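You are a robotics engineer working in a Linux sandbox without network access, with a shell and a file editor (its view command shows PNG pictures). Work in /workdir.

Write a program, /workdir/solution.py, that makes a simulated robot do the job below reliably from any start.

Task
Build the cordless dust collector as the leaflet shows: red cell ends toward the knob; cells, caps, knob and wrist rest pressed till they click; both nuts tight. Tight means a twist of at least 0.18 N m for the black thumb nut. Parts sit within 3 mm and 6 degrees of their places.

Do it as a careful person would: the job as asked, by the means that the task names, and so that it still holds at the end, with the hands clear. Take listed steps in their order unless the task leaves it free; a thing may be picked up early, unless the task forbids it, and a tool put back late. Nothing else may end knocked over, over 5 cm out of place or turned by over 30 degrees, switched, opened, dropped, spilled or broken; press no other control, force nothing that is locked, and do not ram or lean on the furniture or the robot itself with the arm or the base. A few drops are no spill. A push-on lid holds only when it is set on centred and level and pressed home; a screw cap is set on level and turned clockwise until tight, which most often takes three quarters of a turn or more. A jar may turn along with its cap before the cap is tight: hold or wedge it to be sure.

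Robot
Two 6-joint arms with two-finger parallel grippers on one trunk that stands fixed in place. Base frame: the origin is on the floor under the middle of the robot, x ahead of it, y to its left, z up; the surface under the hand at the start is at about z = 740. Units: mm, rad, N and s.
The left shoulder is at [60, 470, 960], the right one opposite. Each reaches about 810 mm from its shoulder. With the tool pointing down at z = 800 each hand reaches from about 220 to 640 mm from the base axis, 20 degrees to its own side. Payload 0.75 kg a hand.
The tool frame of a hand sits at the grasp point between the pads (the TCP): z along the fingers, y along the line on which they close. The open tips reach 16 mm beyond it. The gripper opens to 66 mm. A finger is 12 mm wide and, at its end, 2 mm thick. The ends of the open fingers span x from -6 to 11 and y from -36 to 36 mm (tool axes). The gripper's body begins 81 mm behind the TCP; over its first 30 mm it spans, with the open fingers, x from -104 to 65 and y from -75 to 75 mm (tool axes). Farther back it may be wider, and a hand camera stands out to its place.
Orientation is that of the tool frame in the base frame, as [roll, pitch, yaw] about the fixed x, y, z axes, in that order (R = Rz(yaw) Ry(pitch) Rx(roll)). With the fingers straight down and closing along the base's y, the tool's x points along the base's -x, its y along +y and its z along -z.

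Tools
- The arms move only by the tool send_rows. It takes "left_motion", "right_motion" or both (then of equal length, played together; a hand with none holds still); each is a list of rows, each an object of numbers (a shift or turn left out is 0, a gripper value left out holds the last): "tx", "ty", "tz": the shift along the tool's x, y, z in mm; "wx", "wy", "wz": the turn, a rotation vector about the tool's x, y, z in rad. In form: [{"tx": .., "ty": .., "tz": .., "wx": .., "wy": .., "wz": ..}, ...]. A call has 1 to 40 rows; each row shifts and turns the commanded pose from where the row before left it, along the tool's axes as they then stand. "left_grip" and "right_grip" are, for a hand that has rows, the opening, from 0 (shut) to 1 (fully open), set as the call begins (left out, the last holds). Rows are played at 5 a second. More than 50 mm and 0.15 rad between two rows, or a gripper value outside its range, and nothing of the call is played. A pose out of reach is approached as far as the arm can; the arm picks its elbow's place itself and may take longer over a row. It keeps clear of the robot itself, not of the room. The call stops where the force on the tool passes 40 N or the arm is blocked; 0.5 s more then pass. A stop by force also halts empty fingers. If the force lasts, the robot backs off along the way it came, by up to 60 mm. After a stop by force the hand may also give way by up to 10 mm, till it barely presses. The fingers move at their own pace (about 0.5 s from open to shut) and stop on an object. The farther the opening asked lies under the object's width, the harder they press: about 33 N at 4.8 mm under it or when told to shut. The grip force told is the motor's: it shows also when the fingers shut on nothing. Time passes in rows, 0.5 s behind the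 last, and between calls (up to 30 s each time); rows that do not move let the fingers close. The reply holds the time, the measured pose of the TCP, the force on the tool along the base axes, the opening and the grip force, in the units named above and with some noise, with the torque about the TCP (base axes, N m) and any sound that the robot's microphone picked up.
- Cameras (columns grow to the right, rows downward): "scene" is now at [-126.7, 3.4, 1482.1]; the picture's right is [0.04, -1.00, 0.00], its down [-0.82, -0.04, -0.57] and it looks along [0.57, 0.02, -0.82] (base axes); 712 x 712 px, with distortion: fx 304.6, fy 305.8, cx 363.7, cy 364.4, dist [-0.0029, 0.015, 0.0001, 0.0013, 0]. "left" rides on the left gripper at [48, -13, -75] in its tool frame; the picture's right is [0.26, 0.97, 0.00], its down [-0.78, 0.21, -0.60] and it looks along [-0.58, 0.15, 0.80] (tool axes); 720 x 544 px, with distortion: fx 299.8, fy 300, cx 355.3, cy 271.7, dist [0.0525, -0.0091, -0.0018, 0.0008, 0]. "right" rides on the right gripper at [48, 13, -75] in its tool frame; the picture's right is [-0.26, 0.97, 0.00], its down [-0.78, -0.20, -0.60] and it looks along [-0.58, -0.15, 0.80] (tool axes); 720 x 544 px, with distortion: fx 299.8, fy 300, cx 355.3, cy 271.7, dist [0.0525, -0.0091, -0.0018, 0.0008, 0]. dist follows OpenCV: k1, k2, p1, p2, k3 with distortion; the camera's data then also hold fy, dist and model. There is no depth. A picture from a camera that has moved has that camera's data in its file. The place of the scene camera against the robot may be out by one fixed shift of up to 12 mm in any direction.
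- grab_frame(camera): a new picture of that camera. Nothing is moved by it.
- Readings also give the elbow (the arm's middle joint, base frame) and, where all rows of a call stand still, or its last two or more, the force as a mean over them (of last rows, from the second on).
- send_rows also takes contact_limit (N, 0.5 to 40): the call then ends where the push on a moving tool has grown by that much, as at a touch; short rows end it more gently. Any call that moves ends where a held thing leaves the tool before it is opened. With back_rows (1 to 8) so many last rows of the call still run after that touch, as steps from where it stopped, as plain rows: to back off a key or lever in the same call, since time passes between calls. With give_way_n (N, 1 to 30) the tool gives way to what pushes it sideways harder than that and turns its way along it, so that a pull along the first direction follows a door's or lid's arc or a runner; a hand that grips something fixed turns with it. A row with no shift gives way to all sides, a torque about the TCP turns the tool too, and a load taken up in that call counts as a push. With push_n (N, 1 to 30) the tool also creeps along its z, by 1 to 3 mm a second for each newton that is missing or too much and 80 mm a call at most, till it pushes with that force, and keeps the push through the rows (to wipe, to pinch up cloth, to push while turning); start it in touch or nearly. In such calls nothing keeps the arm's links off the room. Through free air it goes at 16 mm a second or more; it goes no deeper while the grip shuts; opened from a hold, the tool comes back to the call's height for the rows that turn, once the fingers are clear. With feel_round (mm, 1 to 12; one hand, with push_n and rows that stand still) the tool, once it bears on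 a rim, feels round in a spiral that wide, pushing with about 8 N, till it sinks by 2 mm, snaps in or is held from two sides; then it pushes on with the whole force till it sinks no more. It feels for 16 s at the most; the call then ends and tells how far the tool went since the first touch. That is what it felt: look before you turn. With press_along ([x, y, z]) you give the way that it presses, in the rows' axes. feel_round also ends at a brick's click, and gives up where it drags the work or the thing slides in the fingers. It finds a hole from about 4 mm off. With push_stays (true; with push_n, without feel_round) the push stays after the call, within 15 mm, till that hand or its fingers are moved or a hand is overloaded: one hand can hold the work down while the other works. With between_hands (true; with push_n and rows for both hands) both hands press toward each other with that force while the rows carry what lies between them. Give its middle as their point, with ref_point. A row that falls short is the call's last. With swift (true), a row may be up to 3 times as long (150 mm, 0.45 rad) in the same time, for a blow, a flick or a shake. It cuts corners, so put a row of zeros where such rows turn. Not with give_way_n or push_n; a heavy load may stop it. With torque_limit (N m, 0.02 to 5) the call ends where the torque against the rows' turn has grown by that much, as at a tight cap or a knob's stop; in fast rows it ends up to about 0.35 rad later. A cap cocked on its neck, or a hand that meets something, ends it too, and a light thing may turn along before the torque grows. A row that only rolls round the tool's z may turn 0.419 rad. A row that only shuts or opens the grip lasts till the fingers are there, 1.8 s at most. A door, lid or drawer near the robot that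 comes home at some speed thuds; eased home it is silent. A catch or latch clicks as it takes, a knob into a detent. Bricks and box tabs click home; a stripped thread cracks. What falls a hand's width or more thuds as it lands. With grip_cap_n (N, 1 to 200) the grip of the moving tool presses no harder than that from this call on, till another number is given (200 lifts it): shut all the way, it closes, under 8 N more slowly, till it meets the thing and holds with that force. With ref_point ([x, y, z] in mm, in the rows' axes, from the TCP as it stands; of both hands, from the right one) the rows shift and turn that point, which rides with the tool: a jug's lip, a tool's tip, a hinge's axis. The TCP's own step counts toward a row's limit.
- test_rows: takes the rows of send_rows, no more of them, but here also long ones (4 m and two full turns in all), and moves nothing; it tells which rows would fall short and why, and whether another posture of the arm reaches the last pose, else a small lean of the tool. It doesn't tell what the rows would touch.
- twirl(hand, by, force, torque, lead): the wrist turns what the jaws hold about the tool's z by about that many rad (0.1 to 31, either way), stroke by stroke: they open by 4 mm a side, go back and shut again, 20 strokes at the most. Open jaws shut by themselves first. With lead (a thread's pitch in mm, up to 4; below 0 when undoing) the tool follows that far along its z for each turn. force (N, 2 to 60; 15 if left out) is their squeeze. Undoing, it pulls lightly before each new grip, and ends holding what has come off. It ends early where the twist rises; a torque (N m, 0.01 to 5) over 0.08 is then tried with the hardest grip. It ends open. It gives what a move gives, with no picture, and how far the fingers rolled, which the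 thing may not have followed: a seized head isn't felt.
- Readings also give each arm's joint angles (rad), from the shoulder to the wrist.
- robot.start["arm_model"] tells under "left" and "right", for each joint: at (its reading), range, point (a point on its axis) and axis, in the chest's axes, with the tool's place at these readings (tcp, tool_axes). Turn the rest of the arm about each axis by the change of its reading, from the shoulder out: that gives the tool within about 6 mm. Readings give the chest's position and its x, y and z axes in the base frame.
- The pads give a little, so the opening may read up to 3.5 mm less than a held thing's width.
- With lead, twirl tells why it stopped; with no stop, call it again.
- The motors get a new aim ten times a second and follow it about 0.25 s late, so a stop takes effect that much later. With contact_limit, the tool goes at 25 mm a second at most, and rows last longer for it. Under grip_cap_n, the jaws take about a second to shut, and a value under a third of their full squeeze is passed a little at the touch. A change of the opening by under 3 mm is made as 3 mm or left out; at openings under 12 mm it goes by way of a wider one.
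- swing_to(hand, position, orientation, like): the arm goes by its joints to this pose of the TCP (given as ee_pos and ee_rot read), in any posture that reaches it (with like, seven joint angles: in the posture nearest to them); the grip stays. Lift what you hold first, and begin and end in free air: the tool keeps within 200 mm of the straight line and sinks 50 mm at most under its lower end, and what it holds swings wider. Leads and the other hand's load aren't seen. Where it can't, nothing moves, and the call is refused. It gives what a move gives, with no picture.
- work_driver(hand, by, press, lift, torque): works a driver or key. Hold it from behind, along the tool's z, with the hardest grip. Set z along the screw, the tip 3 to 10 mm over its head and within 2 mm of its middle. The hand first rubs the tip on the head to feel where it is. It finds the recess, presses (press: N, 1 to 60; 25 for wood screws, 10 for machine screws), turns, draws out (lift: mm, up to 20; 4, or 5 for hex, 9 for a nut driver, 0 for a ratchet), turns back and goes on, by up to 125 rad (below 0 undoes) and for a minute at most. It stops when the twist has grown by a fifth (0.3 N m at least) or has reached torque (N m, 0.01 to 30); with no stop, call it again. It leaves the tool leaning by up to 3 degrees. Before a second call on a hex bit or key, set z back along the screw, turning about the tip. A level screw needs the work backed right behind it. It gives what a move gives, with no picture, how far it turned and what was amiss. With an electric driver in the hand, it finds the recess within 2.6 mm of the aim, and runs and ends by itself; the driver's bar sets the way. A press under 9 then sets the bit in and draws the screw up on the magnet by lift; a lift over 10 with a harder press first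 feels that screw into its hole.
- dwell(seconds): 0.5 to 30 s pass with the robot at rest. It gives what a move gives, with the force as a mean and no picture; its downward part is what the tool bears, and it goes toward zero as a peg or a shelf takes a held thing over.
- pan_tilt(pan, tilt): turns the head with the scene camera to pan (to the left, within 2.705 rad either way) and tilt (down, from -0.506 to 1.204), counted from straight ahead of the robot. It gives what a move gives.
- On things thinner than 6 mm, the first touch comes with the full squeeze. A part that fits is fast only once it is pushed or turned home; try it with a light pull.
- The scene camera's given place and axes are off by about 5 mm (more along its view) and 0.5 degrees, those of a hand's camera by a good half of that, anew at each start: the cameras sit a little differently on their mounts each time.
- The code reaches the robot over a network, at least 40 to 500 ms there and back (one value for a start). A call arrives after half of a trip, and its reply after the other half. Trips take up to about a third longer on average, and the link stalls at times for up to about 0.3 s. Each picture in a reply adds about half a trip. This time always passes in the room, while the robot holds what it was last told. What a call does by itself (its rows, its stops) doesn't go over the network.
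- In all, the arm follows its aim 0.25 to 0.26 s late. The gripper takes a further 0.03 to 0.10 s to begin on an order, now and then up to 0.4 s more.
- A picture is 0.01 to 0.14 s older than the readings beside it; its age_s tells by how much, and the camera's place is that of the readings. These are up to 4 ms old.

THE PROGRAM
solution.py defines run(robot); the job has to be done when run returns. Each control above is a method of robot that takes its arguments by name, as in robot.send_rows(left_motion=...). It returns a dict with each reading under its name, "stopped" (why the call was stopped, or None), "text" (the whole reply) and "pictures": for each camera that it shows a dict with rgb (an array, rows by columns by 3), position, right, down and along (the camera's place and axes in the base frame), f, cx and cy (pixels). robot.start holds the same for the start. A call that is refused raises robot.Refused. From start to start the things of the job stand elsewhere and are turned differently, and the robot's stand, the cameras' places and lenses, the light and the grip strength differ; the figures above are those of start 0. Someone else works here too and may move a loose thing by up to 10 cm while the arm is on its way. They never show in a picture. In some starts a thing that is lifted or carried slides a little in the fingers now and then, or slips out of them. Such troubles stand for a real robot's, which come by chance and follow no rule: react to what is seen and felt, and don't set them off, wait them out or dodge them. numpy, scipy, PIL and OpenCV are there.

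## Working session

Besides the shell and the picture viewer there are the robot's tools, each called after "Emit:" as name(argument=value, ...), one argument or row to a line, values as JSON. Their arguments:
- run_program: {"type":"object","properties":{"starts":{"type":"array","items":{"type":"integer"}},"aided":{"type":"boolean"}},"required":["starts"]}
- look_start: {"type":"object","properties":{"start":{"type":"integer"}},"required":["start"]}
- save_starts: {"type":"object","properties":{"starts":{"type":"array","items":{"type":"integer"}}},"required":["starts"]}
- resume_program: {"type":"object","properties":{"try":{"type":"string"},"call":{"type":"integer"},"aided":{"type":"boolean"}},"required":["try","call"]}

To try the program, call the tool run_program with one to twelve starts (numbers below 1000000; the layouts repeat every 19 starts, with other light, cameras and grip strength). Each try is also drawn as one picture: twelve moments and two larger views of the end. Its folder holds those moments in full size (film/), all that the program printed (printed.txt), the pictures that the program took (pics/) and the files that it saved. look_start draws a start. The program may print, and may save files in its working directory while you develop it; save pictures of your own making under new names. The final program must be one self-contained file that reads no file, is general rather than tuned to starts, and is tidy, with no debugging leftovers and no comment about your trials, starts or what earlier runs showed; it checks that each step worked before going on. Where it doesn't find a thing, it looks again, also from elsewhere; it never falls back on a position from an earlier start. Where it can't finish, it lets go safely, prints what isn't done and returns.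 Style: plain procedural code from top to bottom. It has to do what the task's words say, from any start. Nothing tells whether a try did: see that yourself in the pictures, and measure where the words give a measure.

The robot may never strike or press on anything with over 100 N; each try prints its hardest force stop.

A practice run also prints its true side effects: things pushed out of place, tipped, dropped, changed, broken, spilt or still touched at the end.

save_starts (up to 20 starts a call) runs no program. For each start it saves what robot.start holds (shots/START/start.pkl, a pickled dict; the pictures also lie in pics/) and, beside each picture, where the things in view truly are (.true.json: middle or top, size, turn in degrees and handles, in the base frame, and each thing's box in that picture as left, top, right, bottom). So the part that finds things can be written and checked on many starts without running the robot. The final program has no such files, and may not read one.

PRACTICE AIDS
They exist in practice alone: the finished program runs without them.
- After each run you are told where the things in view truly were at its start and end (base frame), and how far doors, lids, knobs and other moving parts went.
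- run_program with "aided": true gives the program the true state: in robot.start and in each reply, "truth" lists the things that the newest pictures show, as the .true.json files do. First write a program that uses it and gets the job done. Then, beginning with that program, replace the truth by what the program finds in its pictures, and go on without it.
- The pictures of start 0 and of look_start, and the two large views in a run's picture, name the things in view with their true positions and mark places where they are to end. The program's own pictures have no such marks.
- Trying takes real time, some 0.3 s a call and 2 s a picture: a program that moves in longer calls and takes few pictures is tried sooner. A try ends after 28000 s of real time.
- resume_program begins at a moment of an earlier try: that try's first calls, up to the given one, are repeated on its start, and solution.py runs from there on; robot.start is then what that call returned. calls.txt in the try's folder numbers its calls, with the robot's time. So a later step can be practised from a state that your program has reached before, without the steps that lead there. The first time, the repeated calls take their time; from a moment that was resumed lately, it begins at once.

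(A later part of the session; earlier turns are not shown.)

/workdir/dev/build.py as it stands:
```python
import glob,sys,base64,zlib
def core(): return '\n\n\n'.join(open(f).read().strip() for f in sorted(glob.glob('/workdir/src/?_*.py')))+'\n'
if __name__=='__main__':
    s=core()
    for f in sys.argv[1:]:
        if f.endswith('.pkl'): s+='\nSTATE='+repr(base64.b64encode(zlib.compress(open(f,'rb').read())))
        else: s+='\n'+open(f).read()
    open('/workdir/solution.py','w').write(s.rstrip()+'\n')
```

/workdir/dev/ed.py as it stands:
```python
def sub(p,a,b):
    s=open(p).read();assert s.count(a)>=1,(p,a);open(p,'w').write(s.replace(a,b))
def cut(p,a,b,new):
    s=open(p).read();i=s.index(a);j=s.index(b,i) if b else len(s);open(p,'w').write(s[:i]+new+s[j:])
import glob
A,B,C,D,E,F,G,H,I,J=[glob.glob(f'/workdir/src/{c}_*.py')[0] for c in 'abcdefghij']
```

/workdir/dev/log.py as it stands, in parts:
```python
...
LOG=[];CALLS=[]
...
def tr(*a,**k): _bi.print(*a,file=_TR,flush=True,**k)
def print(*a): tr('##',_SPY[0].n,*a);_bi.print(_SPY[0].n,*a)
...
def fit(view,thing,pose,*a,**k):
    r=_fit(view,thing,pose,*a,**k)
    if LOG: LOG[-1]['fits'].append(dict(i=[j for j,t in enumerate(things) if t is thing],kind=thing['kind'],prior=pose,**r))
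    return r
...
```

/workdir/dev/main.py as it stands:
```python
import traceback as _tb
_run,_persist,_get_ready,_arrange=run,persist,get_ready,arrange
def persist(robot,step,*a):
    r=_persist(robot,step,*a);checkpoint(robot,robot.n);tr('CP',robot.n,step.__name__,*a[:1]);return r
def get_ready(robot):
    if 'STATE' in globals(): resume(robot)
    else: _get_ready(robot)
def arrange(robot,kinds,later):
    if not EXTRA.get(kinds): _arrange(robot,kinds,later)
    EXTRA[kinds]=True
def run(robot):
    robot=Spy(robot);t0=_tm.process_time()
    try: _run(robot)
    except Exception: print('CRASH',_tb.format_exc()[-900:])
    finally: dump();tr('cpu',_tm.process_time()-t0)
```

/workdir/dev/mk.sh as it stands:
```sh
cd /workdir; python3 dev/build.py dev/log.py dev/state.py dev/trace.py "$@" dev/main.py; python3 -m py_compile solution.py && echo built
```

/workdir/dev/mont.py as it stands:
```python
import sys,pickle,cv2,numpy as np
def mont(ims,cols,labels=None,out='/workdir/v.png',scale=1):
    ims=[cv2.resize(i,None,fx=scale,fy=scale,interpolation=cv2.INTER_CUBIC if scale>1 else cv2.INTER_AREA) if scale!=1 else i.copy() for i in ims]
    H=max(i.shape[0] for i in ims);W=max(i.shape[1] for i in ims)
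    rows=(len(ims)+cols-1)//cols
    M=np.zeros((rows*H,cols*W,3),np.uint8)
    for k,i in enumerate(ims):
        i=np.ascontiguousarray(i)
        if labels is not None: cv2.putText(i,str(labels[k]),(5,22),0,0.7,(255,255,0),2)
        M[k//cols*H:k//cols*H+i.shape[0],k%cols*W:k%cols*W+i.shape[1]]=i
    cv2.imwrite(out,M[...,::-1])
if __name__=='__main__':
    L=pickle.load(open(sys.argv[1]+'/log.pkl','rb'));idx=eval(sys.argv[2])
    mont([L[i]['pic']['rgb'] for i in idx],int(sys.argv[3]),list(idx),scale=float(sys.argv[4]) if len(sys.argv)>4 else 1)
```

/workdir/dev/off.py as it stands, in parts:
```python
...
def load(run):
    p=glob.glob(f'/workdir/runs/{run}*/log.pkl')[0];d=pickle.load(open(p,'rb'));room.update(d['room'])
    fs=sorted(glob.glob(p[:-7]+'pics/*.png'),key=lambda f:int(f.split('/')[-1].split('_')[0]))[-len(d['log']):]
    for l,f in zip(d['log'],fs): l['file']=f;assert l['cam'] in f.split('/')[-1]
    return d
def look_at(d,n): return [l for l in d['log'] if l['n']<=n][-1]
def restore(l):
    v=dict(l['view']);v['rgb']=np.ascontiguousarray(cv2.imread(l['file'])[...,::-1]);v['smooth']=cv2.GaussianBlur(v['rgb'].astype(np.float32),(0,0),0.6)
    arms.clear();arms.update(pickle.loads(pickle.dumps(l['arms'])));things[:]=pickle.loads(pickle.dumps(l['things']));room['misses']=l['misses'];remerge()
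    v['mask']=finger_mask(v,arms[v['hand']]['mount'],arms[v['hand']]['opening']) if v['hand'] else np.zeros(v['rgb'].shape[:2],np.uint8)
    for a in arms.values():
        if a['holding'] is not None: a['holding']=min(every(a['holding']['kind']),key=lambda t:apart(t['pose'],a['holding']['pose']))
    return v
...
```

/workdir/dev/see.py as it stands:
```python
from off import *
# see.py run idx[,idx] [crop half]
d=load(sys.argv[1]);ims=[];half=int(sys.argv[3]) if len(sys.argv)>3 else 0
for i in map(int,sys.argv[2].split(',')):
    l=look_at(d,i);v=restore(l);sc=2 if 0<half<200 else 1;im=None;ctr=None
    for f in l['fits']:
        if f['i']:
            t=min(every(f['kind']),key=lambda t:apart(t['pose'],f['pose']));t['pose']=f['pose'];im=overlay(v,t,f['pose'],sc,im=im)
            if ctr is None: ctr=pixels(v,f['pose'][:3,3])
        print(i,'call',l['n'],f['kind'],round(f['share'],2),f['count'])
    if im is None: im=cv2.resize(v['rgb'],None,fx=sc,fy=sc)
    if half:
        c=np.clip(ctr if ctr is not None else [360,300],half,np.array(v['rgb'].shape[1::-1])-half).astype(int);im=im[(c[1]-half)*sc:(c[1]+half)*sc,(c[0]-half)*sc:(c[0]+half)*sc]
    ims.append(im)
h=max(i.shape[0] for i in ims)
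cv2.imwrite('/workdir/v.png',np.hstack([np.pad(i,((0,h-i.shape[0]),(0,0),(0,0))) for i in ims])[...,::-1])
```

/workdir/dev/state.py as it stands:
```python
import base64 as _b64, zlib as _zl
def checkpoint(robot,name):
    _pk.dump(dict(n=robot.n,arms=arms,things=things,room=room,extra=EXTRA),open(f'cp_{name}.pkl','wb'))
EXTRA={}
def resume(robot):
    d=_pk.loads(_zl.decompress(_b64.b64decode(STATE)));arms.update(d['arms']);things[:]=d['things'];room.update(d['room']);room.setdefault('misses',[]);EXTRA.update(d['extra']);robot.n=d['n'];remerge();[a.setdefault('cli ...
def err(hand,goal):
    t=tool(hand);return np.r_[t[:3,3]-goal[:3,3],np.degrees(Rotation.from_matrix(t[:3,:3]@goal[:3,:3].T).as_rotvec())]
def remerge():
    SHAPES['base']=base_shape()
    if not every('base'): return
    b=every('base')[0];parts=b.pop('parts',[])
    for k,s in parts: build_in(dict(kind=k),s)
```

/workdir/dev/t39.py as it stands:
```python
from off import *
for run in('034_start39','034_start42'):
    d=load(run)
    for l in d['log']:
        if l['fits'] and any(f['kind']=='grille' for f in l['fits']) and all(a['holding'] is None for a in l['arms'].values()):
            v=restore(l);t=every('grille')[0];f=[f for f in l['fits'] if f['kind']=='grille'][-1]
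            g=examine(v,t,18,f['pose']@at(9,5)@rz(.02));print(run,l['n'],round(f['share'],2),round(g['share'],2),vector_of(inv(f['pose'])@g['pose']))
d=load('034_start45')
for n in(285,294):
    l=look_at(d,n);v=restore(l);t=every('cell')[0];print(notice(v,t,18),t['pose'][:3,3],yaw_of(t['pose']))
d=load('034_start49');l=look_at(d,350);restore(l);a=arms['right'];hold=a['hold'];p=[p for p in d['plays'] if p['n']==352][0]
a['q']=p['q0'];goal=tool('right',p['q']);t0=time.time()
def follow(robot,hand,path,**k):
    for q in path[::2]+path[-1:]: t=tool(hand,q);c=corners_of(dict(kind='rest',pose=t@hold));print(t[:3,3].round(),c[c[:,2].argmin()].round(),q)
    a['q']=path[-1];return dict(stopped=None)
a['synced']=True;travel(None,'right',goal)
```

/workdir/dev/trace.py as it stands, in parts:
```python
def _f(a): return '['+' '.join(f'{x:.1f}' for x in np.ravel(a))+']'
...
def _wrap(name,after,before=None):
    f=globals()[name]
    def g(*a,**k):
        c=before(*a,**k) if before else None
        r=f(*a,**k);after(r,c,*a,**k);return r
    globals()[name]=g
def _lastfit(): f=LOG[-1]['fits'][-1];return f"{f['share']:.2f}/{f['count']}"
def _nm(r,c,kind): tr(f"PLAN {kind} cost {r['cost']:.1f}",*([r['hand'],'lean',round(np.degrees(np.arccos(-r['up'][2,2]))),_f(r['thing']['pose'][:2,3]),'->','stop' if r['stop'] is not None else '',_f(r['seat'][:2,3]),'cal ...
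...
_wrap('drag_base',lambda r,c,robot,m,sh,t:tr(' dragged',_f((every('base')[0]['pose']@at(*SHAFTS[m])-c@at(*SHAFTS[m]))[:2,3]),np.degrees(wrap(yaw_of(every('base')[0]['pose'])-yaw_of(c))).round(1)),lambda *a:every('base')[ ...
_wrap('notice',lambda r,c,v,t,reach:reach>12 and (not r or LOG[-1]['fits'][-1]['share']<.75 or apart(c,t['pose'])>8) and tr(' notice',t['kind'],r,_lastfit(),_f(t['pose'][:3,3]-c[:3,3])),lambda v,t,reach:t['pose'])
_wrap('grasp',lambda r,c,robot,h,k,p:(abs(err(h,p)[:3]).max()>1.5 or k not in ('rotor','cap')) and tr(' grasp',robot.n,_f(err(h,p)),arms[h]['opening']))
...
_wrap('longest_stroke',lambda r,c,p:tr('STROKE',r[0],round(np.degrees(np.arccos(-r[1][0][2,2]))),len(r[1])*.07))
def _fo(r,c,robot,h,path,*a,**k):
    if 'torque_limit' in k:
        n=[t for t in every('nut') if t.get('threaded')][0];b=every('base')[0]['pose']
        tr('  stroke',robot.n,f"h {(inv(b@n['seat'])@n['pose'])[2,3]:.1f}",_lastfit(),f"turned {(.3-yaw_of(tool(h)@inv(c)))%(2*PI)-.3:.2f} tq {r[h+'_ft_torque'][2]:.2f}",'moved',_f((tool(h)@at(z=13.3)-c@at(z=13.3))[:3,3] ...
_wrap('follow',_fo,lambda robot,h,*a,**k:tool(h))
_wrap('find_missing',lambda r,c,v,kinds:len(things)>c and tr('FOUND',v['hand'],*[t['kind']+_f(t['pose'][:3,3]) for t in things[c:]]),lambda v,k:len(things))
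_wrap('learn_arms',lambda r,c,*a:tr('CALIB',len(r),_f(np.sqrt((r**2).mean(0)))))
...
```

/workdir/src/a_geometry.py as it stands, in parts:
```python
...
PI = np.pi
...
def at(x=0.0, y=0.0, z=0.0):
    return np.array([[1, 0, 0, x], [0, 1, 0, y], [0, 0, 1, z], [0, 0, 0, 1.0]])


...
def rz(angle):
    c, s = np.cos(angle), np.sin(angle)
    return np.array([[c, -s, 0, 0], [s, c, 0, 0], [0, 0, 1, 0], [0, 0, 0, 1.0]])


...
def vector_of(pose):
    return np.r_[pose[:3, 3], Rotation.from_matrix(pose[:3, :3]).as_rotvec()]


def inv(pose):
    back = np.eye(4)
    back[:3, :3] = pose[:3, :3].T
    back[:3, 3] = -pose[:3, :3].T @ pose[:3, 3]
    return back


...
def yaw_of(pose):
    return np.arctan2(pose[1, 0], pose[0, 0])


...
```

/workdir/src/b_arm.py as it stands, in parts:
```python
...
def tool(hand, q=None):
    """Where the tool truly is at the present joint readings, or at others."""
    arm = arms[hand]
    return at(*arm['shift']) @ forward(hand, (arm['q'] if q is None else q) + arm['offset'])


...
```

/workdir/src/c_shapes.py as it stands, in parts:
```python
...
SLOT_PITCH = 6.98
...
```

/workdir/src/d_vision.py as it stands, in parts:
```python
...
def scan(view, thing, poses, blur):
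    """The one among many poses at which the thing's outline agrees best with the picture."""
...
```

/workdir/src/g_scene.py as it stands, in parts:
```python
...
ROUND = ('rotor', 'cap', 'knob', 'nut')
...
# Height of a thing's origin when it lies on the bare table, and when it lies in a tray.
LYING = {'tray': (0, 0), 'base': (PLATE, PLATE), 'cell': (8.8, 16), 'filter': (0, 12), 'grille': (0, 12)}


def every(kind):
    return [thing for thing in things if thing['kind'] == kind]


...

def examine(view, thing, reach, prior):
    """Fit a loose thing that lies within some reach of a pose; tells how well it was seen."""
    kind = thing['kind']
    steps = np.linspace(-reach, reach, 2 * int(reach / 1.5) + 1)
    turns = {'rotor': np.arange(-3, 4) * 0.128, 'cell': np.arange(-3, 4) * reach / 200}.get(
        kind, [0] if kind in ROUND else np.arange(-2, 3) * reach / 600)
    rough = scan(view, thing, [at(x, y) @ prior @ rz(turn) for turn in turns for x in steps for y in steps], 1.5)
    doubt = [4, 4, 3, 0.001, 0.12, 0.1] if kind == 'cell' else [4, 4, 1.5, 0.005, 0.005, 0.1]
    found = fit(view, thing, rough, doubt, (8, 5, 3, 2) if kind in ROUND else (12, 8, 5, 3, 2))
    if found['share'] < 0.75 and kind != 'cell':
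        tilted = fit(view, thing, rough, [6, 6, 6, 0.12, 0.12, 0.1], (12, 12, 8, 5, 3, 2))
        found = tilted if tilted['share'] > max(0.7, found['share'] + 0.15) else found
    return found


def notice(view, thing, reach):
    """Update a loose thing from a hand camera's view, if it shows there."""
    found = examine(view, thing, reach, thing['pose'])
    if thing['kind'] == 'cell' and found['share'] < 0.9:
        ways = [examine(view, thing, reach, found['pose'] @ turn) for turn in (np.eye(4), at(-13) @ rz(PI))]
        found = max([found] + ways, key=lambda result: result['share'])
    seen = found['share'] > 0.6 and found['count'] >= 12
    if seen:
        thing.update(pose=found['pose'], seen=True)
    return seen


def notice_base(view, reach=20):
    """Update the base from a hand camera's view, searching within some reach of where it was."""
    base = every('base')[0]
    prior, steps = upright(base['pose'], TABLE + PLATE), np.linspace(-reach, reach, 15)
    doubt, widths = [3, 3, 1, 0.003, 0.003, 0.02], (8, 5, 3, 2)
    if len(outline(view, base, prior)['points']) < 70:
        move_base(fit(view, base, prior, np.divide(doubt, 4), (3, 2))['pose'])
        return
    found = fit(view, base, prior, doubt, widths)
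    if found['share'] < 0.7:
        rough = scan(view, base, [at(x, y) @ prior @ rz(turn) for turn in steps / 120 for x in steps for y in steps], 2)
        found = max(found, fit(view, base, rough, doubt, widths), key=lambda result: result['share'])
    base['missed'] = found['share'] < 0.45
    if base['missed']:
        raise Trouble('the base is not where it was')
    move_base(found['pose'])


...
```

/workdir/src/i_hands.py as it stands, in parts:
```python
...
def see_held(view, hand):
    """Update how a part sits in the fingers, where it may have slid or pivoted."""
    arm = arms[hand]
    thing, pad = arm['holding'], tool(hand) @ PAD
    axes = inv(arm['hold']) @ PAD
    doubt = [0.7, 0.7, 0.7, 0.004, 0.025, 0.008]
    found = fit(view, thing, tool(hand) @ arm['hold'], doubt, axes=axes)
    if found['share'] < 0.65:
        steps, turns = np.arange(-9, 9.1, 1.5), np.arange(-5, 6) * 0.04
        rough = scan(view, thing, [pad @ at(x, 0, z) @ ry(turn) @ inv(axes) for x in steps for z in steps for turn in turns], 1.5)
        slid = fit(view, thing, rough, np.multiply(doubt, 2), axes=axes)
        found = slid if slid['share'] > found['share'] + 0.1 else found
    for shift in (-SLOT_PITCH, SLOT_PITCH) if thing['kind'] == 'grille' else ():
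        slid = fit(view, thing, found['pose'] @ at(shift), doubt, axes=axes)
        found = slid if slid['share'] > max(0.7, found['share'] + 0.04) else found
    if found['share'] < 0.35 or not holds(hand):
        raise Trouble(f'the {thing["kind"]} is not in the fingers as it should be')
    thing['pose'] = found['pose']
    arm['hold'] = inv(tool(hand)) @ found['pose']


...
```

```bash
cd /workdir; cat > /tmp/e.py <<'E'
import sys;sys.path.insert(0,'dev')
from ed import *
cut(G,"def examine","def notice_base",'''def unconfused(view, thing, found, doubt, **options):
    """A fit, or one of a pose that looks much the same, if that agrees clearly better."""
    others = [fit(view, thing, found['pose'] @ twin, doubt, **options) for twin in LOOKALIKES.get(thing['kind'], ())]
    return max([found] + [other for other in others if other['share'] > max(0.68, found['share'] + 0.03)], key=share_of)


def notice(view, thing, reach):
    """Update a loose thing from a hand camera's view, if it shows within some reach of where it was thought."""
    kind, prior = thing['kind'], thing['pose']
    steps = np.linspace(-reach, reach, 2 * int(reach / 1.5) + 1)
    turns = {'rotor': np.arange(-3, 4) * 0.128, 'cell': np.arange(-3, 4) * reach / 200}.get(
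        kind, [0] if kind in ROUND else np.arange(-2, 3) * reach / 600)
    rough = scan(view, thing, [at(x, y) @ prior @ rz(turn) for turn in turns for x in steps for y in steps], 1.5)
    doubt = [4, 4, 3, 0.001, 0.12, 0.1] if kind == 'cell' else [4, 4, 1.5, 0.005, 0.005, 0.1]
    found = fit(view, thing, rough, doubt, (8, 5, 3, 2) if kind in ROUND else (12, 8, 5, 3, 2))
    if found['share'] < 0.75 and kind != 'cell':
        tilted = fit(view, thing, rough, [6, 6, 6, 0.12, 0.12, 0.1], (12, 12, 8, 5, 3, 2))
        found = tilted if tilted['share'] > max(0.7, found['share'] + 0.15) else found
    found = unconfused(view, thing, found, doubt)
    seen = found['share'] > 0.6 and found['count'] >= 12
    if seen:
        thing.update(pose=found['pose'], seen=True)
    return seen


''')
sub(G,"key=lambda result: result['share']","key=share_of")
sub(G,"def every(kind):","""# Poses of a part that look much like its true one.
LOOKALIKES = {'cell': [at(-13) @ rz(PI)], 'grille': [at(SLOT_PITCH * k) for k in (-3, -2, -1, 1, 2, 3)]}


def share_of(found):
    return found['share']


def every(kind):""")
sub(G,"'grille': (0, 12)}\n\n\n# Poses","'grille': (0, 12)}\n\n# Poses")
cut(I,"    for shift in (-SLOT_PITCH","    if found['share'] < 0.35","    found = unconfused(view, thing, found, doubt, axes=axes)\n")
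sub('dev/t39.py',"g=examine(v,t,18,f['pose']@at(9,5)@rz(.02));print(run,l['n'],round(f['share'],2),round(g['share'],2),vector_of(inv(f['pose'])@g['pose']))","t['pose']=f['pose']@at(9,5)@rz(.02);print(run,l['n'],notice(v,t,18),vector_of(inv(f['pose'])@t['pose']))")
sub('dev/t39.py',"a['synced']=True;","import off;off.follow=follow;a['synced']=True;")
sub('dev/trace.py',"def _lastfit(): f=LOG[-1]['fits'][-1];","def _best(): F=LOG[-1]['fits'];return max([f for f in F if f['kind']==F[-1]['kind']],key=share_of)\ndef _lastfit(): f=_best();")
sub('dev/trace.py',"LOG[-1]['fits'][-1]['share']","_best()['share']")
cut('dev/trace.py',"def _fo(","_wrap('find_missing'",'''def _fo(r,c,robot,h,poses,gently):
    n=[t for t in every('nut') if t.get('threaded')][0];b=every('base')[0]['pose']
    tq=[round(k['reply'][h+'_ft_torque'][2],2) for k in CALLS if k['n']>c[1]]
    tr('  stroke',robot.n,f"h {(inv(b@n['seat'])@n['pose'])[2,3]:.1f}",_lastfit(),f"turned {(.3-yaw_of(tool(h)@inv(c[0])))%(2*PI)-.3:.2f}",r,'tq',*tq,'moved',_f((tool(h)@at(z=13.3)-c[0]@at(z=13.3))[:3,3]),'base',_f(np.r_[b[:2,3],np.degrees(yaw_of(b))]))
_wrap('turn_nut',_fo,lambda robot,h,*a,**k:(tool(h),robot.n))
''')
E
python3 /tmp/e.py; cd dev; python3 t39.py
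```

```text
034_start39 398 True [13.99 -0.03  0.11  0.   -0.   -0.  ]
034_start39 431 True [20.97 -0.01 -0.07  0.   -0.   -0.  ]
034_start42 473 True [-0.   -0.06  0.    0.   -0.    0.  ]
034_start42 496 True [-0.01 -0.01 -0.03 -0.   -0.   -0.  ]
True [ 464.12 -255.98  756.88] -1.5948604590837014
True [ 463.9  -256.02  757.12] -1.5988216176428853
[ 418. -259.  925.] [ 444. -144.  886.] [ 0.66  0.42  1.49 -0.26  1.51 -0.85]
[ 418. -259.  925.] [ 444. -144.  886.] [ 0.66  0.42  1.49 -0.26  1.51 -0.85]
[ 415. -252.  926.] [ 454. -141.  887.] [ 0.66  0.44  1.45 -0.23  1.56 -0.73]
[ 407. -235.  928.] [ 472. -138.  889.] [ 0.67  0.49  1.36 -0.16  1.65 -0.5 ]
[ 399. -214.  930.] [ 487. -137.  891.] [ 0.68  0.54  1.28 -0.07  1.72 -0.26]
[ 394. -191.  931.] [ 498. -137.  892.] [ 0.69  0.58  1.19  0.02  1.77 -0.01]
[ 391. -165.  932.] [ 505. -139.  893.] [0.7  0.63 1.11 0.11 1.8  0.25]
[ 390. -138.  932.] [495. -86. 893.] [0.71 0.68 1.02 0.2  1.8  0.51]
[ 393. -110.  932.] [508. -86. 893.] [0.71 0.73 0.94 0.27 1.79 0.78]
[399. -83. 932.] [516. -88. 893.] [0.72 0.77 0.85 0.33 1.76 1.04]
[409. -58. 931.] [521. -91. 892.] [0.73 0.82 0.76 0.37 1.71 1.3 ]
[421. -36. 930.] [522. -95. 891.] [0.74 0.87 0.68 0.39 1.66 1.55]
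[435. -17. 929.] [518. -99. 890.] [0.75 0.91 0.59 0.38 1.6  1.81]
[451.  -2. 927.] [ 511. -103.  888.] [0.76 0.96 0.51 0.35 1.55 2.06]
[468.   8. 925.] [ 501. -104.  886.] [0.77 1.01 0.42 0.3  1.51 2.32]
[470.  11. 879.] [ 503. -101.  840.] [0.77 1.02 0.56 0.31 1.37 2.28]
[470.  11. 833.] [ 503. -101.  794.] [0.77 1.04 0.66 0.32 1.25 2.24]
[470.  11. 833.] [ 503. -101.  794.] [0.77 1.04 0.66 0.32 1.25 2.24]
```

```bash
cd /workdir; cat > dev/t39.py <<'E'
from off import *
for run,n in(('034_start39',398),('034_start42',473)):
    d=load(run);l=look_at(d,n);v=restore(l);t=every('grille')[0];f=[f for f in l['fits'] if f['kind']=='grille'][-1]
    print(run,n,[(round(float(g['share']),2),int(g['count'])) for g in [fit(v,t,f['pose']@at(6.98*k),[4,4,1.5,.005,.005,.1]) for k in range(-3,5)]])
E
cd dev; python3 t39.py; cd ..; python3 dev/see.py 034_start39 398
```

```text
034_start39 398 [(0.83, 381), (0.86, 397), (0.83, 395), (0.83, 384), (0.82, 373), (0.94, 412), (0.87, 385), (0.87, 367)]
034_start42 473 [(0.81, 461), (0.8, 445), (0.84, 456), (0.91, 477), (0.87, 449), (0.86, 434), (0.87, 422), (0.84, 393)]
398 call 398 grille 0.9 1198
```

View /workdir/v.png

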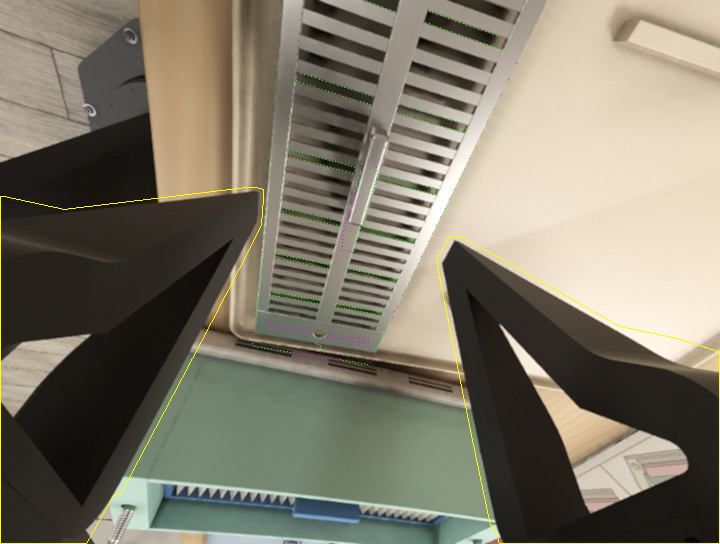

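```bash
cd /workdir; bash dev/mk.sh
```

```text
built
```

Emit:
run_program(
  starts=[40,41,43,44,45,46,47,48,49,50,51,55],
)

```text
start 40: the program ran to its end; ended at 1415 s after 863 calls; force stops 0; side effects: none; picture: runs/035_start40/film.png
truly, at the start (base frame, mm): collector base middle [425.0, 92.0, 793.0], turned -174.0 degrees; fan rotor middle [515.0, -86.0, 749.0], turned 49.0 degrees; fan rotor middle [547.0, -259.0, 753.0], turned -90.0 degrees; fan rotor middle [547.0, -347.0, 753.0], turned -90.0 degrees; fan housing middle [536.0, 365.0, 780.0], turned -88.0 degrees; pleated filter middle [424.0, 361.0, 764.0], turned -88.0 degrees; collector grille middle [316.0, 356.0, 760.0], turned -88.0 degrees; rotor cap middle [472.0, -152.0, 751.0], turned -90.0 degrees; rotor cap middle [472.0, -195.0, 751.0], turned -90.0 degrees; rotor cap middle [472.0, -238.0, 751.0], turned -90.0 degrees; battery cell middle [400.0, -172.0, 757.0], turned -90.0 degrees; battery cell middle [400.0, -260.0, 757.0], turned -90.0 degrees; battery cell middle [400.0, -348.0, 757.0], turned -90.0 degrees; black thumb nut middle [472.0, -282.0, 751.0], turned -90.0 degrees; black thumb nut middle [472.0, -325.0, 751.0], turned -90.0 degrees; wrist rest middle [312.0, -260.0, 767.0], turned -90.0 degrees
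truly, at the end (base frame, mm): collector base middle [373.0, 83.0, 793.0], turned 175.0 degrees; fan housing middle [386.0, 42.0, 796.0], turned -5.0 degrees; pleated filter middle [386.0, 42.0, 818.0], turned -5.0 degrees; collector grille middle [386.0, 42.0, 840.0], turned -5.0 degrees; black thumb nut middle [275.0, 52.0, 842.0], turned -78.0 degrees; black thumb nut middle [499.0, 32.0, 842.0], turned -17.0 degrees; wrist rest middle [395.0, 136.0, 783.0], turned -5.0 degrees; speed knob middle [252.0, 148.0, 771.0], turned -49.0 degrees; beige collector part tray middle [424.0, 361.0, 746.0], turned -88.0 degrees
860 The dust collector is built.

start 41: the program ran to its end; ended at 3357 s after 1403 calls; force stops 0; side effects: none; picture: runs/035_start41/film.png
truly, at the start (base frame, mm): collector base middle [414.0, 76.0, 793.0], turned 5.0 degrees; fan rotor middle [607.0, -77.0, 749.0], turned -83.0 degrees; fan rotor middle [644.0, -281.0, 749.0], turned -57.0 degrees; fan rotor middle [547.0, -347.0, 753.0], turned -90.0 degrees; fan housing middle [545.0, 338.0, 780.0], turned -90.0 degrees; pleated filter middle [433.0, 338.0, 764.0], turned -90.0 degrees; collector grille middle [325.0, 338.0, 760.0], turned -90.0 degrees; rotor cap middle [472.0, -152.0, 751.0], turned -90.0 degrees; rotor cap middle [472.0, -195.0, 751.0], turned -90.0 degrees; rotor cap middle [472.0, -238.0, 751.0], turned -90.0 degrees; battery cell middle [400.0, -172.0, 757.0], turned -90.0 degrees; battery cell middle [400.0, -260.0, 757.0], turned -90.0 degrees; battery cell middle [497.0, -437.0, 749.0], turned -25.0 degrees; black thumb nut middle [427.0, -340.0, 751.0], turned -33.0 degrees; black thumb nut middle [370.0, -337.0, 751.0],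 turned 82.0 degrees; wrist rest middle [312.0, -260.0, 767.0], turned -90.0 degrees
truly, at the end (base frame, mm): collector base middle [375.0, -2.0, 793.0], turned -4.0 degrees; fan housing middle [360.0, 39.0, 796.0], turned -4.0 degrees; pleated filter middle [361.0, 39.0, 818.0], turned -3.0 degrees; collector grille middle [330.0, 330.0, 760.0], turned -89.0 degrees; black thumb nut middle [424.0, -342.0, 751.0], turned -33.0 degrees; black thumb nut middle [367.0, -339.0, 751.0], turned 82.0 degrees; wrist rest middle [354.0, -55.0, 783.0], turned 177.0 degrees; speed knob middle [498.0, -64.0, 771.0], turned -94.0 degrees; beige collector part tray middle [433.0, 338.0, 746.0], turned -90.0 degrees
207 Trying again: the cell slipped out.
528 Trying again: the grille does not go in.
664 Trying again: the grille does not go in.
786 Trying again: the grille does not go in.
912 Trying again: the grille does not go in.
1035 Trying again: the grille does not go in.
1156 Trying again: the grille does not go in.
1277 Trying again: the grille does not go in.
1391 Trying again: the grille does not go in.
1391 Gave up: the grille does not go in. Not fitted: grille, nut.

start 43: the program ran to its end; ended at 984 s after 562 calls; force stops 2, the hardest at 57 N; side effects: none; picture: runs/035_start43/film.png
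truly, at the start (base frame, mm): collector base middle [479.0, 121.0, 793.0], turned 7.0 degrees; fan rotor middle [588.0, -147.0, 753.0], turned -4.0 degrees; fan rotor middle [695.0, -209.0, 749.0], turned -163.0 degrees; fan rotor middle [597.0, -297.0, 753.0], turned -90.0 degrees; fan housing middle [603.0, 405.0, 780.0], turned -91.0 degrees; pleated filter middle [491.0, 406.0, 764.0], turned -91.0 degrees; collector grille middle [383.0, 407.0, 760.0], turned -91.0 degrees; rotor cap middle [522.0, -102.0, 751.0], turned -90.0 degrees; rotor cap middle [522.0, -145.0, 751.0], turned -90.0 degrees; rotor cap middle [522.0, -188.0, 751.0], turned -90.0 degrees; battery cell middle [450.0, -122.0, 757.0], turned -90.0 degrees; battery cell middle [451.0, -210.0, 757.0], turned -90.0 degrees; battery cell middle [429.0, -305.0, 753.0], turned -135.0 degrees; black thumb nut middle [514.0, -252.0, 751.0], turned 28.0 degrees; black thumb nut middle [581.0, -367.0, 747.0], turned -29.0 degrees; wrist rest middle [362.0, -210.0, 767.0], turned -90.0 degrees
truly, at the end (base frame, mm): collector base middle [430.0, 74.0, 793.0], turned 13.0 degrees; fan housing middle [404.0, 108.0, 796.0], turned 13.0 degrees; pleated filter middle [404.0, 107.0, 818.0], turned 13.0 degrees; collector grille middle [430.0, 203.0, 759.0], turned 14.0 degrees; black thumb nut middle [543.0, -246.0, 751.0], turned 30.0 degrees; black thumb nut middle [581.0, -367.0, 747.0], turned -29.0 degrees; wrist rest middle [424.0, 17.0, 783.0], turned -167.0 degrees; beige collector part tray middle [491.0, 406.0, 746.0], turned -91.0 degrees
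201 Trying again: the fingers did not get down beside the cell.
262 Trying again: the fingers did not get down beside the cell.
273 Trying again: the fingers did not get down beside the cell.
284 Trying again: the fingers did not get down beside the cell.
295 Trying again: the fingers did not get down beside the cell.
354 Trying again: the rest is not where it was.
402 Trying again: the rest is not home.
517 Trying again: the grille slipped out.
523 Trying again: the grille is not where it was.
529 Trying again: the grille is not where it was.
535 Trying again: the grille is not where it was.
541 Trying again: the grille is not where it was.
547 Trying again: the grille is not where it was.
553 Trying again: the grille is not where it was.
559 Trying again: the grille is not where it was.
559 Gave up: the grille is not where it was. Not fitted: grille, nut.

start 44: the program ran to its end; ended at 1924 s after 964 calls; force stops 0; side effects: none; picture: runs/035_start44/film.png
truly, at the start (base frame, mm): collector base middle [488.0, 145.0, 793.0], turned -86.0 degrees; fan rotor middle [694.0, -142.0, 749.0], turned -98.0 degrees; fan rotor middle [597.0, -159.0, 753.0], turned -90.0 degrees; fan rotor middle [597.0, -247.0, 753.0], turned -90.0 degrees; fan housing middle [593.0, 449.0, 780.0], turned -92.0 degrees; pleated filter middle [481.0, 453.0, 764.0], turned -92.0 degrees; collector grille middle [373.0, 457.0, 760.0], turned -92.0 degrees; rotor cap middle [522.0, -52.0, 751.0], turned -90.0 degrees; rotor cap middle [522.0, -95.0, 751.0], turned -90.0 degrees; rotor cap middle [522.0, -138.0, 751.0], turned -90.0 degrees; battery cell middle [450.0, -72.0, 757.0], turned -90.0 degrees; battery cell middle [450.0, -160.0, 757.0],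 turned -90.0 degrees; battery cell middle [451.0, -248.0, 757.0], turned -90.0 degrees; black thumb nut middle [522.0, -181.0, 751.0], turned -90.0 degrees; black thumb nut middle [522.0, -225.0, 751.0], turned -90.0 degrees; wrist rest middle [362.0, -160.0, 767.0], turned -90.0 degrees
truly, at the end (base frame, mm): collector base middle [398.0, 143.0, 793.0], turned -103.0 degrees; fan housing middle [440.0, 151.0, 796.0], turned -103.0 degrees; pleated filter middle [439.0, 151.0, 818.0], turned 77.0 degrees; collector grille middle [441.0, 152.0, 840.0], turned 77.0 degrees; black thumb nut middle [467.0, 261.0, 842.0], turned 3.0 degrees; black thumb nut middle [415.0, 42.0, 842.0], turned -98.0 degrees; wrist rest middle [349.0, 173.0, 783.0], turned -103.0 degrees; speed knob middle [316.0, 33.0, 771.0], turned -81.0 degrees; beige collector part tray middle [481.0, 453.0, 746.0], turned -92.0 degrees
557 Trying again: the housing does not go in.
573 Trying again: the housing is not where it was.
962 The dust collector is built.

start 45: the program ran to its end; ended at 1269 s after 665 calls; force stops 0; side effects: none; picture: runs/035_start45/film.png
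truly, at the start (base frame, mm): collector base middle [450.0, -49.0, 793.0], turned -89.0 degrees; fan rotor middle [613.0, -266.0, 753.0], turned -92.0 degrees; fan rotor middle [611.0, -354.0, 753.0], turned -92.0 degrees; fan rotor middle [608.0, -442.0, 753.0], turned -92.0 degrees; fan housing middle [603.0, 264.0, 780.0], turned -89.0 degrees; pleated filter middle [491.0, 262.0, 764.0], turned -89.0 degrees; collector grille middle [383.0, 260.0, 760.0], turned -89.0 degrees; rotor cap middle [539.0, -245.0, 751.0], turned -92.0 degrees; rotor cap middle [538.0, -288.0, 751.0], turned -92.0 degrees; rotor cap middle [536.0, -331.0, 751.0], turned -92.0 degrees; battery cell middle [467.0, -263.0, 757.0], turned -92.0 degrees; battery cell middle [464.0, -351.0, 757.0], turned -92.0 degrees; battery cell middle [434.0, -517.0, 749.0], turned 178.0 degrees; black thumb nut middle [535.0, -375.0, 751.0], turned -92.0 degrees; black thumb nut middle [510.0, -425.0, 751.0], turned -69.0 degrees; wrist rest middle [376.0, -349.0, 767.0], turned -92.0 degrees
truly, at the end (base frame, mm): collector base middle [372.0, -50.0, 793.0], turned -83.0 degrees; fan housing middle [410.0, -28.0, 796.0], turned -82.0 degrees; pleated filter middle [411.0, -28.0, 818.0], turned -82.0 degrees; collector grille middle [409.0, -28.0, 840.0], turned -82.0 degrees; black thumb nut middle [423.0, -139.0, 842.0], turned -84.0 degrees; black thumb nut middle [394.0, 84.0, 842.0], turned -33.0 degrees; wrist rest middle [316.0, -39.0, 783.0], turned -82.0 degrees; speed knob middle [334.0, -182.0, 771.0], turned -139.0 degrees; blue collector part tray middle [491.0, -352.0, 749.0], turned -92.0 degrees
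662 The dust collector is built.

start 46: the program ran to its end; ended at 671 s after 439 calls; force stops 0; side effects: none; picture: runs/035_start46/film.png
truly, at the start (base frame, mm): collector base middle [424.0, 141.0, 793.0], turned -163.0 degrees; fan rotor middle [643.0, -118.0, 749.0], turned -10.0 degrees; fan rotor middle [547.0, -159.0, 753.0], turned -90.0 degrees; fan rotor middle [547.0, -247.0, 753.0], turned -90.0 degrees; fan housing middle [538.0, 447.0, 780.0], turned -92.0 degrees; pleated filter middle [426.0, 451.0, 764.0], turned -92.0 degrees; collector grille middle [318.0, 455.0, 760.0], turned -92.0 degrees; rotor cap middle [472.0, -52.0, 751.0], turned -90.0 degrees; rotor cap middle [472.0, -95.0, 751.0], turned -90.0 degrees; rotor cap middle [472.0, -138.0, 751.0], turned -90.0 degrees; battery cell middle [400.0, -72.0, 757.0], turned -90.0 degrees; battery cell middle [400.0, -160.0, 757.0], turned -90.0 degrees; battery cell middle [400.0, -248.0, 757.0], turned -90.0 degrees; black thumb nut middle [472.0, -182.0, 751.0], turned -90.0 degrees; black thumb nut middle [472.0, -225.0, 751.0], turned -90.0 degrees; wrist rest middle [312.0, -160.0, 767.0], turned -90.0 degrees
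truly, at the end (base frame, mm): collector base middle [379.0, 71.0, 793.0], turned -175.0 degrees; fan rotor middle [332.0, 27.0, 781.0], turned -21.0 degrees; fan rotor middle [468.0, 38.0, 781.0], turned -65.0 degrees; fan rotor middle [401.0, 33.0, 781.0], turned -66.0 degrees; fan housing middle [538.0, 450.0, 780.0], turned -93.0 degrees; pleated filter middle [426.0, 451.0, 764.0], turned -92.0 degrees; collector grille middle [318.0, 455.0, 760.0], turned -92.0 degrees; rotor cap middle [333.0, 27.0, 798.0], turned -148.0 degrees; rotor cap middle [468.0, 38.0, 798.0], turned -88.0 degrees; rotor cap middle [400.0, 32.0, 798.0], turned -68.0 degrees; battery cell middle [319.0, 120.0, 774.0], turned -176.0 degrees; battery cell middle [393.0, 126.0, 774.0], turned -175.0 degrees; battery cell middle [466.0, 132.0, 774.0], turned -174.0 degrees; black thumb nut middle [472.0, -186.0, 751.0], turned -89.0 degrees; black thumb nut middle [473.0, -229.0, 751.0], turned -89.0 degrees; wrist rest middle [312.0, -167.0, 767.0], turned -89.0 degrees
223 Trying again: the cell needs another grip.
387 Trying again: the knob is not home.
391 Trying again: the knob is not where it was.
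398 Trying again: the knob is not where it was.
404 Trying again: the knob is not where it was.
412 Trying again: the knob is not where it was.
420 Trying again: the knob is not where it was.
428 Trying again: the knob is not where it was.
436 Trying again: the knob is not where it was.
436 Gave up: the knob is not where it was. Not fitted: knob, rest, housing, filter, grille, nut.

start 47: the program ran to its end; ended at 1761 s after 942 calls; force stops 0; side effects: none; picture: runs/035_start47/film.png
truly, at the start (base frame, mm): collector base middle [460.0, 1.0, 793.0], turned -175.0 degrees; fan rotor middle [691.0, -335.0, 749.0], turned 86.0 degrees; fan rotor middle [587.0, -296.0, 753.0], turned -88.0 degrees; fan rotor middle [590.0, -384.0, 753.0], turned -88.0 degrees; fan housing middle [591.0, 286.0, 780.0], turned -96.0 degrees; pleated filter middle [479.0, 298.0, 764.0], turned -96.0 degrees; collector grille middle [372.0, 310.0, 760.0], turned -96.0 degrees; rotor cap middle [509.0, -191.0, 751.0], turned -88.0 degrees; rotor cap middle [510.0, -234.0, 751.0], turned -88.0 degrees; rotor cap middle [511.0, -277.0, 751.0], turned -88.0 degrees; battery cell middle [438.0, -213.0, 757.0], turned -88.0 degrees; battery cell middle [440.0, -301.0, 757.0], turned -88.0 degrees; battery cell middle [443.0, -389.0, 757.0], turned -88.0 degrees; black thumb nut middle [513.0, -321.0, 751.0], turned -88.0 degrees; black thumb nut middle [514.0, -364.0, 751.0], turned -88.0 degrees; wrist rest middle [352.0, -304.0, 767.0], turned -88.0 degrees
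truly, at the end (base frame, mm): collector base middle [443.0, 6.0, 793.0], turned 154.0 degrees; fan housing middle [442.0, -37.0, 796.0], turned 154.0 degrees; pleated filter middle [442.0, -37.0, 818.0], turned 154.0 degrees; collector grille middle [441.0, -37.0, 840.0], turned -26.0 degrees; black thumb nut middle [543.0, -86.0, 842.0], turned -120.0 degrees; black thumb nut middle [340.0, 11.0, 842.0], turned -55.0 degrees; wrist rest middle [482.0, 47.0, 783.0], turned -26.0 degrees; speed knob middle [352.0, 110.0, 771.0], turned -171.0 degrees
330 Trying again: the rest is not where it was.
549 Trying again: the base is not where it was.
939 The dust collector is built.

start 48: the program ran to its end; ended at 1463 s after 939 calls; force stops 0; side effects: none; picture: runs/035_start48/film.png
truly, at the start (base frame, mm): collector base middle [533.0, -11.0, 793.0], turned -1.0 degrees; fan rotor middle [746.0, -387.0, 749.0], turned -169.0 degrees; fan rotor middle [649.0, -306.0, 753.0], turned -5.0 degrees; fan rotor middle [647.0, -447.0, 753.0], turned -90.0 degrees; fan housing middle [652.0, 250.0, 780.0], turned -94.0 degrees; pleated filter middle [540.0, 258.0, 764.0], turned -94.0 degrees; collector grille middle [433.0, 265.0, 760.0], turned -94.0 degrees; rotor cap middle [572.0, -252.0, 751.0], turned -90.0 degrees; rotor cap middle [572.0, -295.0, 751.0], turned -90.0 degrees; rotor cap middle [572.0, -338.0, 751.0], turned -90.0 degrees; battery cell middle [500.0, -272.0, 757.0], turned -90.0 degrees; battery cell middle [500.0, -360.0, 757.0], turned -90.0 degrees; battery cell middle [500.0, -448.0, 757.0], turned -90.0 degrees; black thumb nut middle [572.0, -382.0, 751.0], turned -90.0 degrees; black thumb nut middle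 [549.0, -438.0, 751.0], turned 170.0 degrees; wrist rest middle [412.0, -360.0, 767.0], turned -90.0 degrees
truly, at the end (base frame, mm): collector base middle [473.0, 35.0, 793.0], turned 11.0 degrees; fan housing middle [447.0, 71.0, 796.0], turned -169.0 degrees; pleated filter middle [448.0, 71.0, 818.0], turned 11.0 degrees; collector grille middle [447.0, 72.0, 840.0], turned 11.0 degrees; black thumb nut middle [558.0, 92.0, 842.0], turned -43.0 degrees; black thumb nut middle [337.0, 50.0, 842.0], turned -165.0 degrees; wrist rest middle [465.0, -21.0, 783.0], turned -169.0 degrees
99 Trying again: the rotor needs another grip.
104 Trying again: the rotor is not where it was.
110 Trying again: the rotor needs another grip.
247 Trying again: the cell slipped out.
936 The dust collector is built.

start 49: the program ran to its end; ended at 595 s after 377 calls; force stops 0; side effects: none; picture: runs/035_start49/film.png
truly, at the start (base frame, mm): collector base middle [485.0, 39.0, 793.0], turned 91.0 degrees; fan rotor middle [647.0, -171.0, 753.0], turned -90.0 degrees; fan rotor middle [647.0, -259.0, 753.0], turned -90.0 degrees; fan rotor middle [647.0, -347.0, 753.0], turned -90.0 degrees; fan housing middle [646.0, 375.0, 780.0], turned -85.0 degrees; pleated filter middle [541.0, 315.0, 763.0], turned 87.0 degrees; collector grille middle [426.0, 357.0, 760.0], turned -85.0 degrees; rotor cap middle [572.0, -152.0, 751.0], turned -90.0 degrees; rotor cap middle [572.0, -195.0, 751.0], turned -90.0 degrees; rotor cap middle [572.0, -238.0, 751.0], turned -90.0 degrees; battery cell middle [500.0, -172.0, 757.0], turned -90.0 degrees; battery cell middle [501.0, -260.0, 757.0], turned -90.0 degrees; battery cell middle [512.0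, -357.0, 753.0], turned -35.0 degrees; black thumb nut middle [572.0, -281.0, 751.0], turned -90.0 degrees; black thumb nut middle [609.0, -419.0, 747.0], turned 37.0 degrees; wrist rest middle [412.0, -260.0, 767.0], turned -90.0 degrees
truly, at the end (base frame, mm): collector base middle [416.0, 23.0, 793.0], turned 88.0 degrees; fan rotor middle [375.0, 7.0, 781.0], turned -52.0 degrees; fan rotor middle [372.0, -61.0, 781.0], turned -33.0 degrees; fan rotor middle [378.0, 75.0, 781.0], turned -48.0 degrees; fan housing middle [646.0, 375.0, 780.0], turned -85.0 degrees; pleated filter middle [541.0, 315.0, 763.0], turned 87.0 degrees; collector grille middle [426.0, 357.0, 760.0], turned -85.0 degrees; rotor cap middle [373.0, -62.0, 798.0], turned -89.0 degrees; rotor cap middle [378.0, 74.0, 798.0], turned -61.0 degrees; rotor cap middle [375.0, 6.0, 798.0], turned -74.0 degrees; battery cell middle [472.0, 77.0, 773.0], turned 88.0 degrees; battery cell middle [469.0, 3.0, 774.0], turned 88.0 degrees; battery cell middle [529.0, -358.0, 753.0], turned -29.0 degrees; black thumb nut middle [587.0, -280.0, 751.0], turned -88.0 degrees; black thumb nut middle [609.0, -419.0, 747.0], turned 37.0 degrees; wrist rest middle [426.0, -263.0, 767.0], turned -88.0 degrees
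262 Trying again: the fingers did not get down beside the cell.
303 Trying again: the fingers did not shut on the cell.
314 Trying again: the fingers did not get down beside the cell.
325 Trying again: the fingers did not get down beside the cell.
335 Trying again: the fingers did not get down beside the cell.
346 Trying again: the fingers did not get down beside the cell.
355 Trying again: the fingers did not shut on the cell.
364 Trying again: the fingers did not shut on the cell.
374 Trying again: the fingers did not get down beside the cell.
374 Gave up: the fingers did not get down beside the cell. Not fitted: cell, knob, rest, housing, filter, grille, nut.

start 50: the program ran to its end; ended at 1273 s after 676 calls; force stops 0; side effects: none; picture: runs/035_start50/film.png
truly, at the start (base frame, mm): collector base middle [442.0, -28.0, 793.0], turned 4.0 degrees; fan rotor middle [700.0, -345.0, 749.0], turned 95.0 degrees; fan rotor middle [597.0, -309.0, 753.0], turned -90.0 degrees; fan rotor middle [597.0, -397.0, 753.0], turned -90.0 degrees; fan housing middle [599.0, 316.0, 780.0], turned -89.0 degrees; pleated filter middle [487.0, 313.0, 764.0], turned -89.0 degrees; collector grille middle [379.0, 310.0, 760.0], turned -89.0 degrees; rotor cap middle [522.0, -202.0, 751.0], turned -90.0 degrees; rotor cap middle [522.0, -245.0, 751.0], turned -90.0 degrees; rotor cap middle [522.0, -288.0, 751.0], turned -90.0 degrees; battery cell middle [450.0, -222.0, 757.0], turned -90.0 degrees; battery cell middle [450.0, -310.0, 757.0], turned -90.0 degrees; battery cell middle [450.0, -398.0, 757.0], turned -90.0 degrees; black thumb nut middle [513.0, -358.0, 751.0], turned -51.0 degrees; black thumb nut middle [393.0, -469.0, 747.0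], turned 22.0 degrees; wrist rest middle [362.0, -310.0, 767.0], turned -90.0 degrees
truly, at the end (base frame, mm): collector base middle [427.0, 33.0, 793.0], turned 24.0 degrees; fan housing middle [394.0, 63.0, 796.0], turned -156.0 degrees; pleated filter middle [395.0, 63.0, 818.0], turned 24.0 degrees; collector grille middle [394.0, 63.0, 840.0], turned 24.0 degrees; black thumb nut middle [496.0, 109.0, 842.0], turned -15.0 degrees; black thumb nut middle [291.0, 16.0, 842.0], turned -32.0 degrees; wrist rest middle [433.0, -23.0, 783.0], turned -156.0 degrees; speed knob middle [564.0, 36.0, 771.0], turned -85.0 degrees
673 The dust collector is built.

start 51: the program ran to its end; ended at 1284 s after 748 calls; force stops 0; side effects: none; picture: runs/035_start51/film.png
truly, at the start (base frame, mm): collector base middle [450.0, 100.0, 793.0], turned -90.0 degrees; fan rotor middle [648.0, -253.0, 749.0], turned 151.0 degrees; fan rotor middle [562.0, -111.0, 753.0], turned -14.0 degrees; fan rotor middle [547.0, -297.0, 753.0], turned -90.0 degrees; fan housing middle [548.0, 413.0, 780.0], turned -87.0 degrees; pleated filter middle [436.0, 406.0, 764.0], turned -87.0 degrees; collector grille middle [328.0, 400.0, 760.0], turned -87.0 degrees; rotor cap middle [472.0, -102.0, 751.0], turned -90.0 degrees; rotor cap middle [472.0, -145.0, 751.0], turned -90.0 degrees; rotor cap middle [472.0, -188.0, 751.0], turned -90.0 degrees; battery cell middle [400.0, -122.0, 757.0], turned -90.0 degrees; battery cell middle [401.0, -210.0, 757.0], turned -90.0 degrees; battery cell middle [401.0, -298.0, 757.0], turned -90.0 degrees; black thumb nut middle [358.0, -368.0, 747.0], turned -167.0 degrees; black thumb nut middle [504.0,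 -366.0, 747.0], turned 104.0 degrees; wrist rest middle [312.0, -210.0, 767.0], turned -90.0 degrees
truly, at the end (base frame, mm): collector base middle [329.0, 85.0, 793.0], turned -74.0 degrees; fan housing middle [363.0, 112.0, 796.0], turned -75.0 degrees; pleated filter middle [363.0, 112.0, 818.0], turned -75.0 degrees; collector grille middle [362.0, 113.0, 840.0], turned -74.0 degrees; black thumb nut middle [393.0, 5.0, 842.0], turned 136.0 degrees; black thumb nut middle [332.0, 221.0, 842.0], turned 84.0 degrees; wrist rest middle [272.0, 88.0, 783.0], turned -74.0 degrees; speed knob middle [311.0, -51.0, 771.0], turned -136.0 degrees; beige collector part tray middle [436.0, 406.0, 746.0], turned -87.0 degrees
68 Trying again: the rotor needs another grip.
746 The dust collector is built.

start 55: the program ran to its end; ended at 935 s after 526 calls; force stops 0; side effects: dust rest is still touched; picture: runs/035_start55/film.png
truly, at the start (base frame, mm): collector base middle [447.0, 83.0, 793.0], turned -24.0 degrees; fan rotor middle [642.0, -181.0, 749.0], turned 5.0 degrees; fan rotor middle [547.0, -209.0, 753.0], turned -90.0 degrees; fan rotor middle [547.0, -297.0, 753.0], turned -90.0 degrees; fan housing middle [537.0, 379.0, 780.0], turned -94.0 degrees; pleated filter middle [425.0, 388.0, 764.0], turned -94.0 degrees; collector grille middle [317.0, 396.0, 760.0], turned -94.0 degrees; rotor cap middle [472.0, -102.0, 751.0], turned -90.0 degrees; rotor cap middle [472.0, -145.0, 751.0], turned -90.0 degrees; rotor cap middle [472.0, -188.0, 751.0], turned -90.0 degrees; battery cell middle [400.0, -122.0, 757.0], turned -90.0 degrees; battery cell middle [400.0, -210.0, 757.0], turned -90.0 degrees; battery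 cell middle [401.0, -298.0, 757.0], turned -90.0 degrees; black thumb nut middle [429.0, -370.0, 747.0], turned -114.0 degrees; black thumb nut middle [472.0, -275.0, 751.0], turned -90.0 degrees; wrist rest middle [312.0, -210.0, 767.0], turned -90.0 degrees
truly, at the end (base frame, mm): collector base middle [341.0, 2.0, 793.0], turned 1.0 degrees; fan rotor middle [254.0, 40.0, 781.0], turned -19.0 degrees; fan rotor middle [390.0, 42.0, 781.0], turned -55.0 degrees; fan rotor middle [322.0, 41.0, 781.0], turned -57.0 degrees; fan housing middle [537.0, 379.0, 780.0], turned -94.0 degrees; pleated filter middle [425.0, 388.0, 764.0], turned -94.0 degrees; collector grille middle [317.0, 396.0, 760.0], turned -94.0 degrees; rotor cap middle [322.0, 41.0, 798.0], turned -76.0 degrees; rotor cap middle [390.0, 42.0, 798.0], turned -75.0 degrees; rotor cap middle [254.0, 40.0, 798.0], turned -89.0 degrees; black thumb nut middle [468.0, -289.0, 751.0], turned -89.0 degrees; wrist rest middle [299.0, -52.0, 803.0], turned 180.0 degrees; blue collector part tray middle [425.0, -225.0, 749.0], turned -90.0 degrees; beige collector part tray middle [425.0, 388.0, 746.0], turned -94.0 degrees
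348 Trying again: the rest is not home.
396 Trying again: the rest is not home.
520 Trying again: the rest does not go in.
521 Trying again: a pose is out of reach.
522 Trying again: a pose is out of reach.
523 Trying again: a pose is out of reach.
524 Trying again: a pose is out of reach.
525 Trying again: a pose is out of reach.
525 Gave up: a pose is out of reach. Not fitted: rest, housing, filter, grille, nut.
526 CRASH Traceback (most recent call last):
  File "solution.py", line 1801, in run
    try: _run(robot)
         ~~~~^^^^^^^
  File "solution.py", line 1690, in run
    free_hands(robot)
    ~~~~~~~~~~^^^^^^^
  File "solution.py", line 1652, in free_hands
    travel(robot, hand, at(z=25) @ goal)
    ~~~~~~^^^^^^^^^^^^^^^^^^^^^^^^^^^^^^
  File "solution.py", line 816, in travel
    raise Trouble('a pose is out of reach')
<run_path>.Trouble: a pose is out of reach
```

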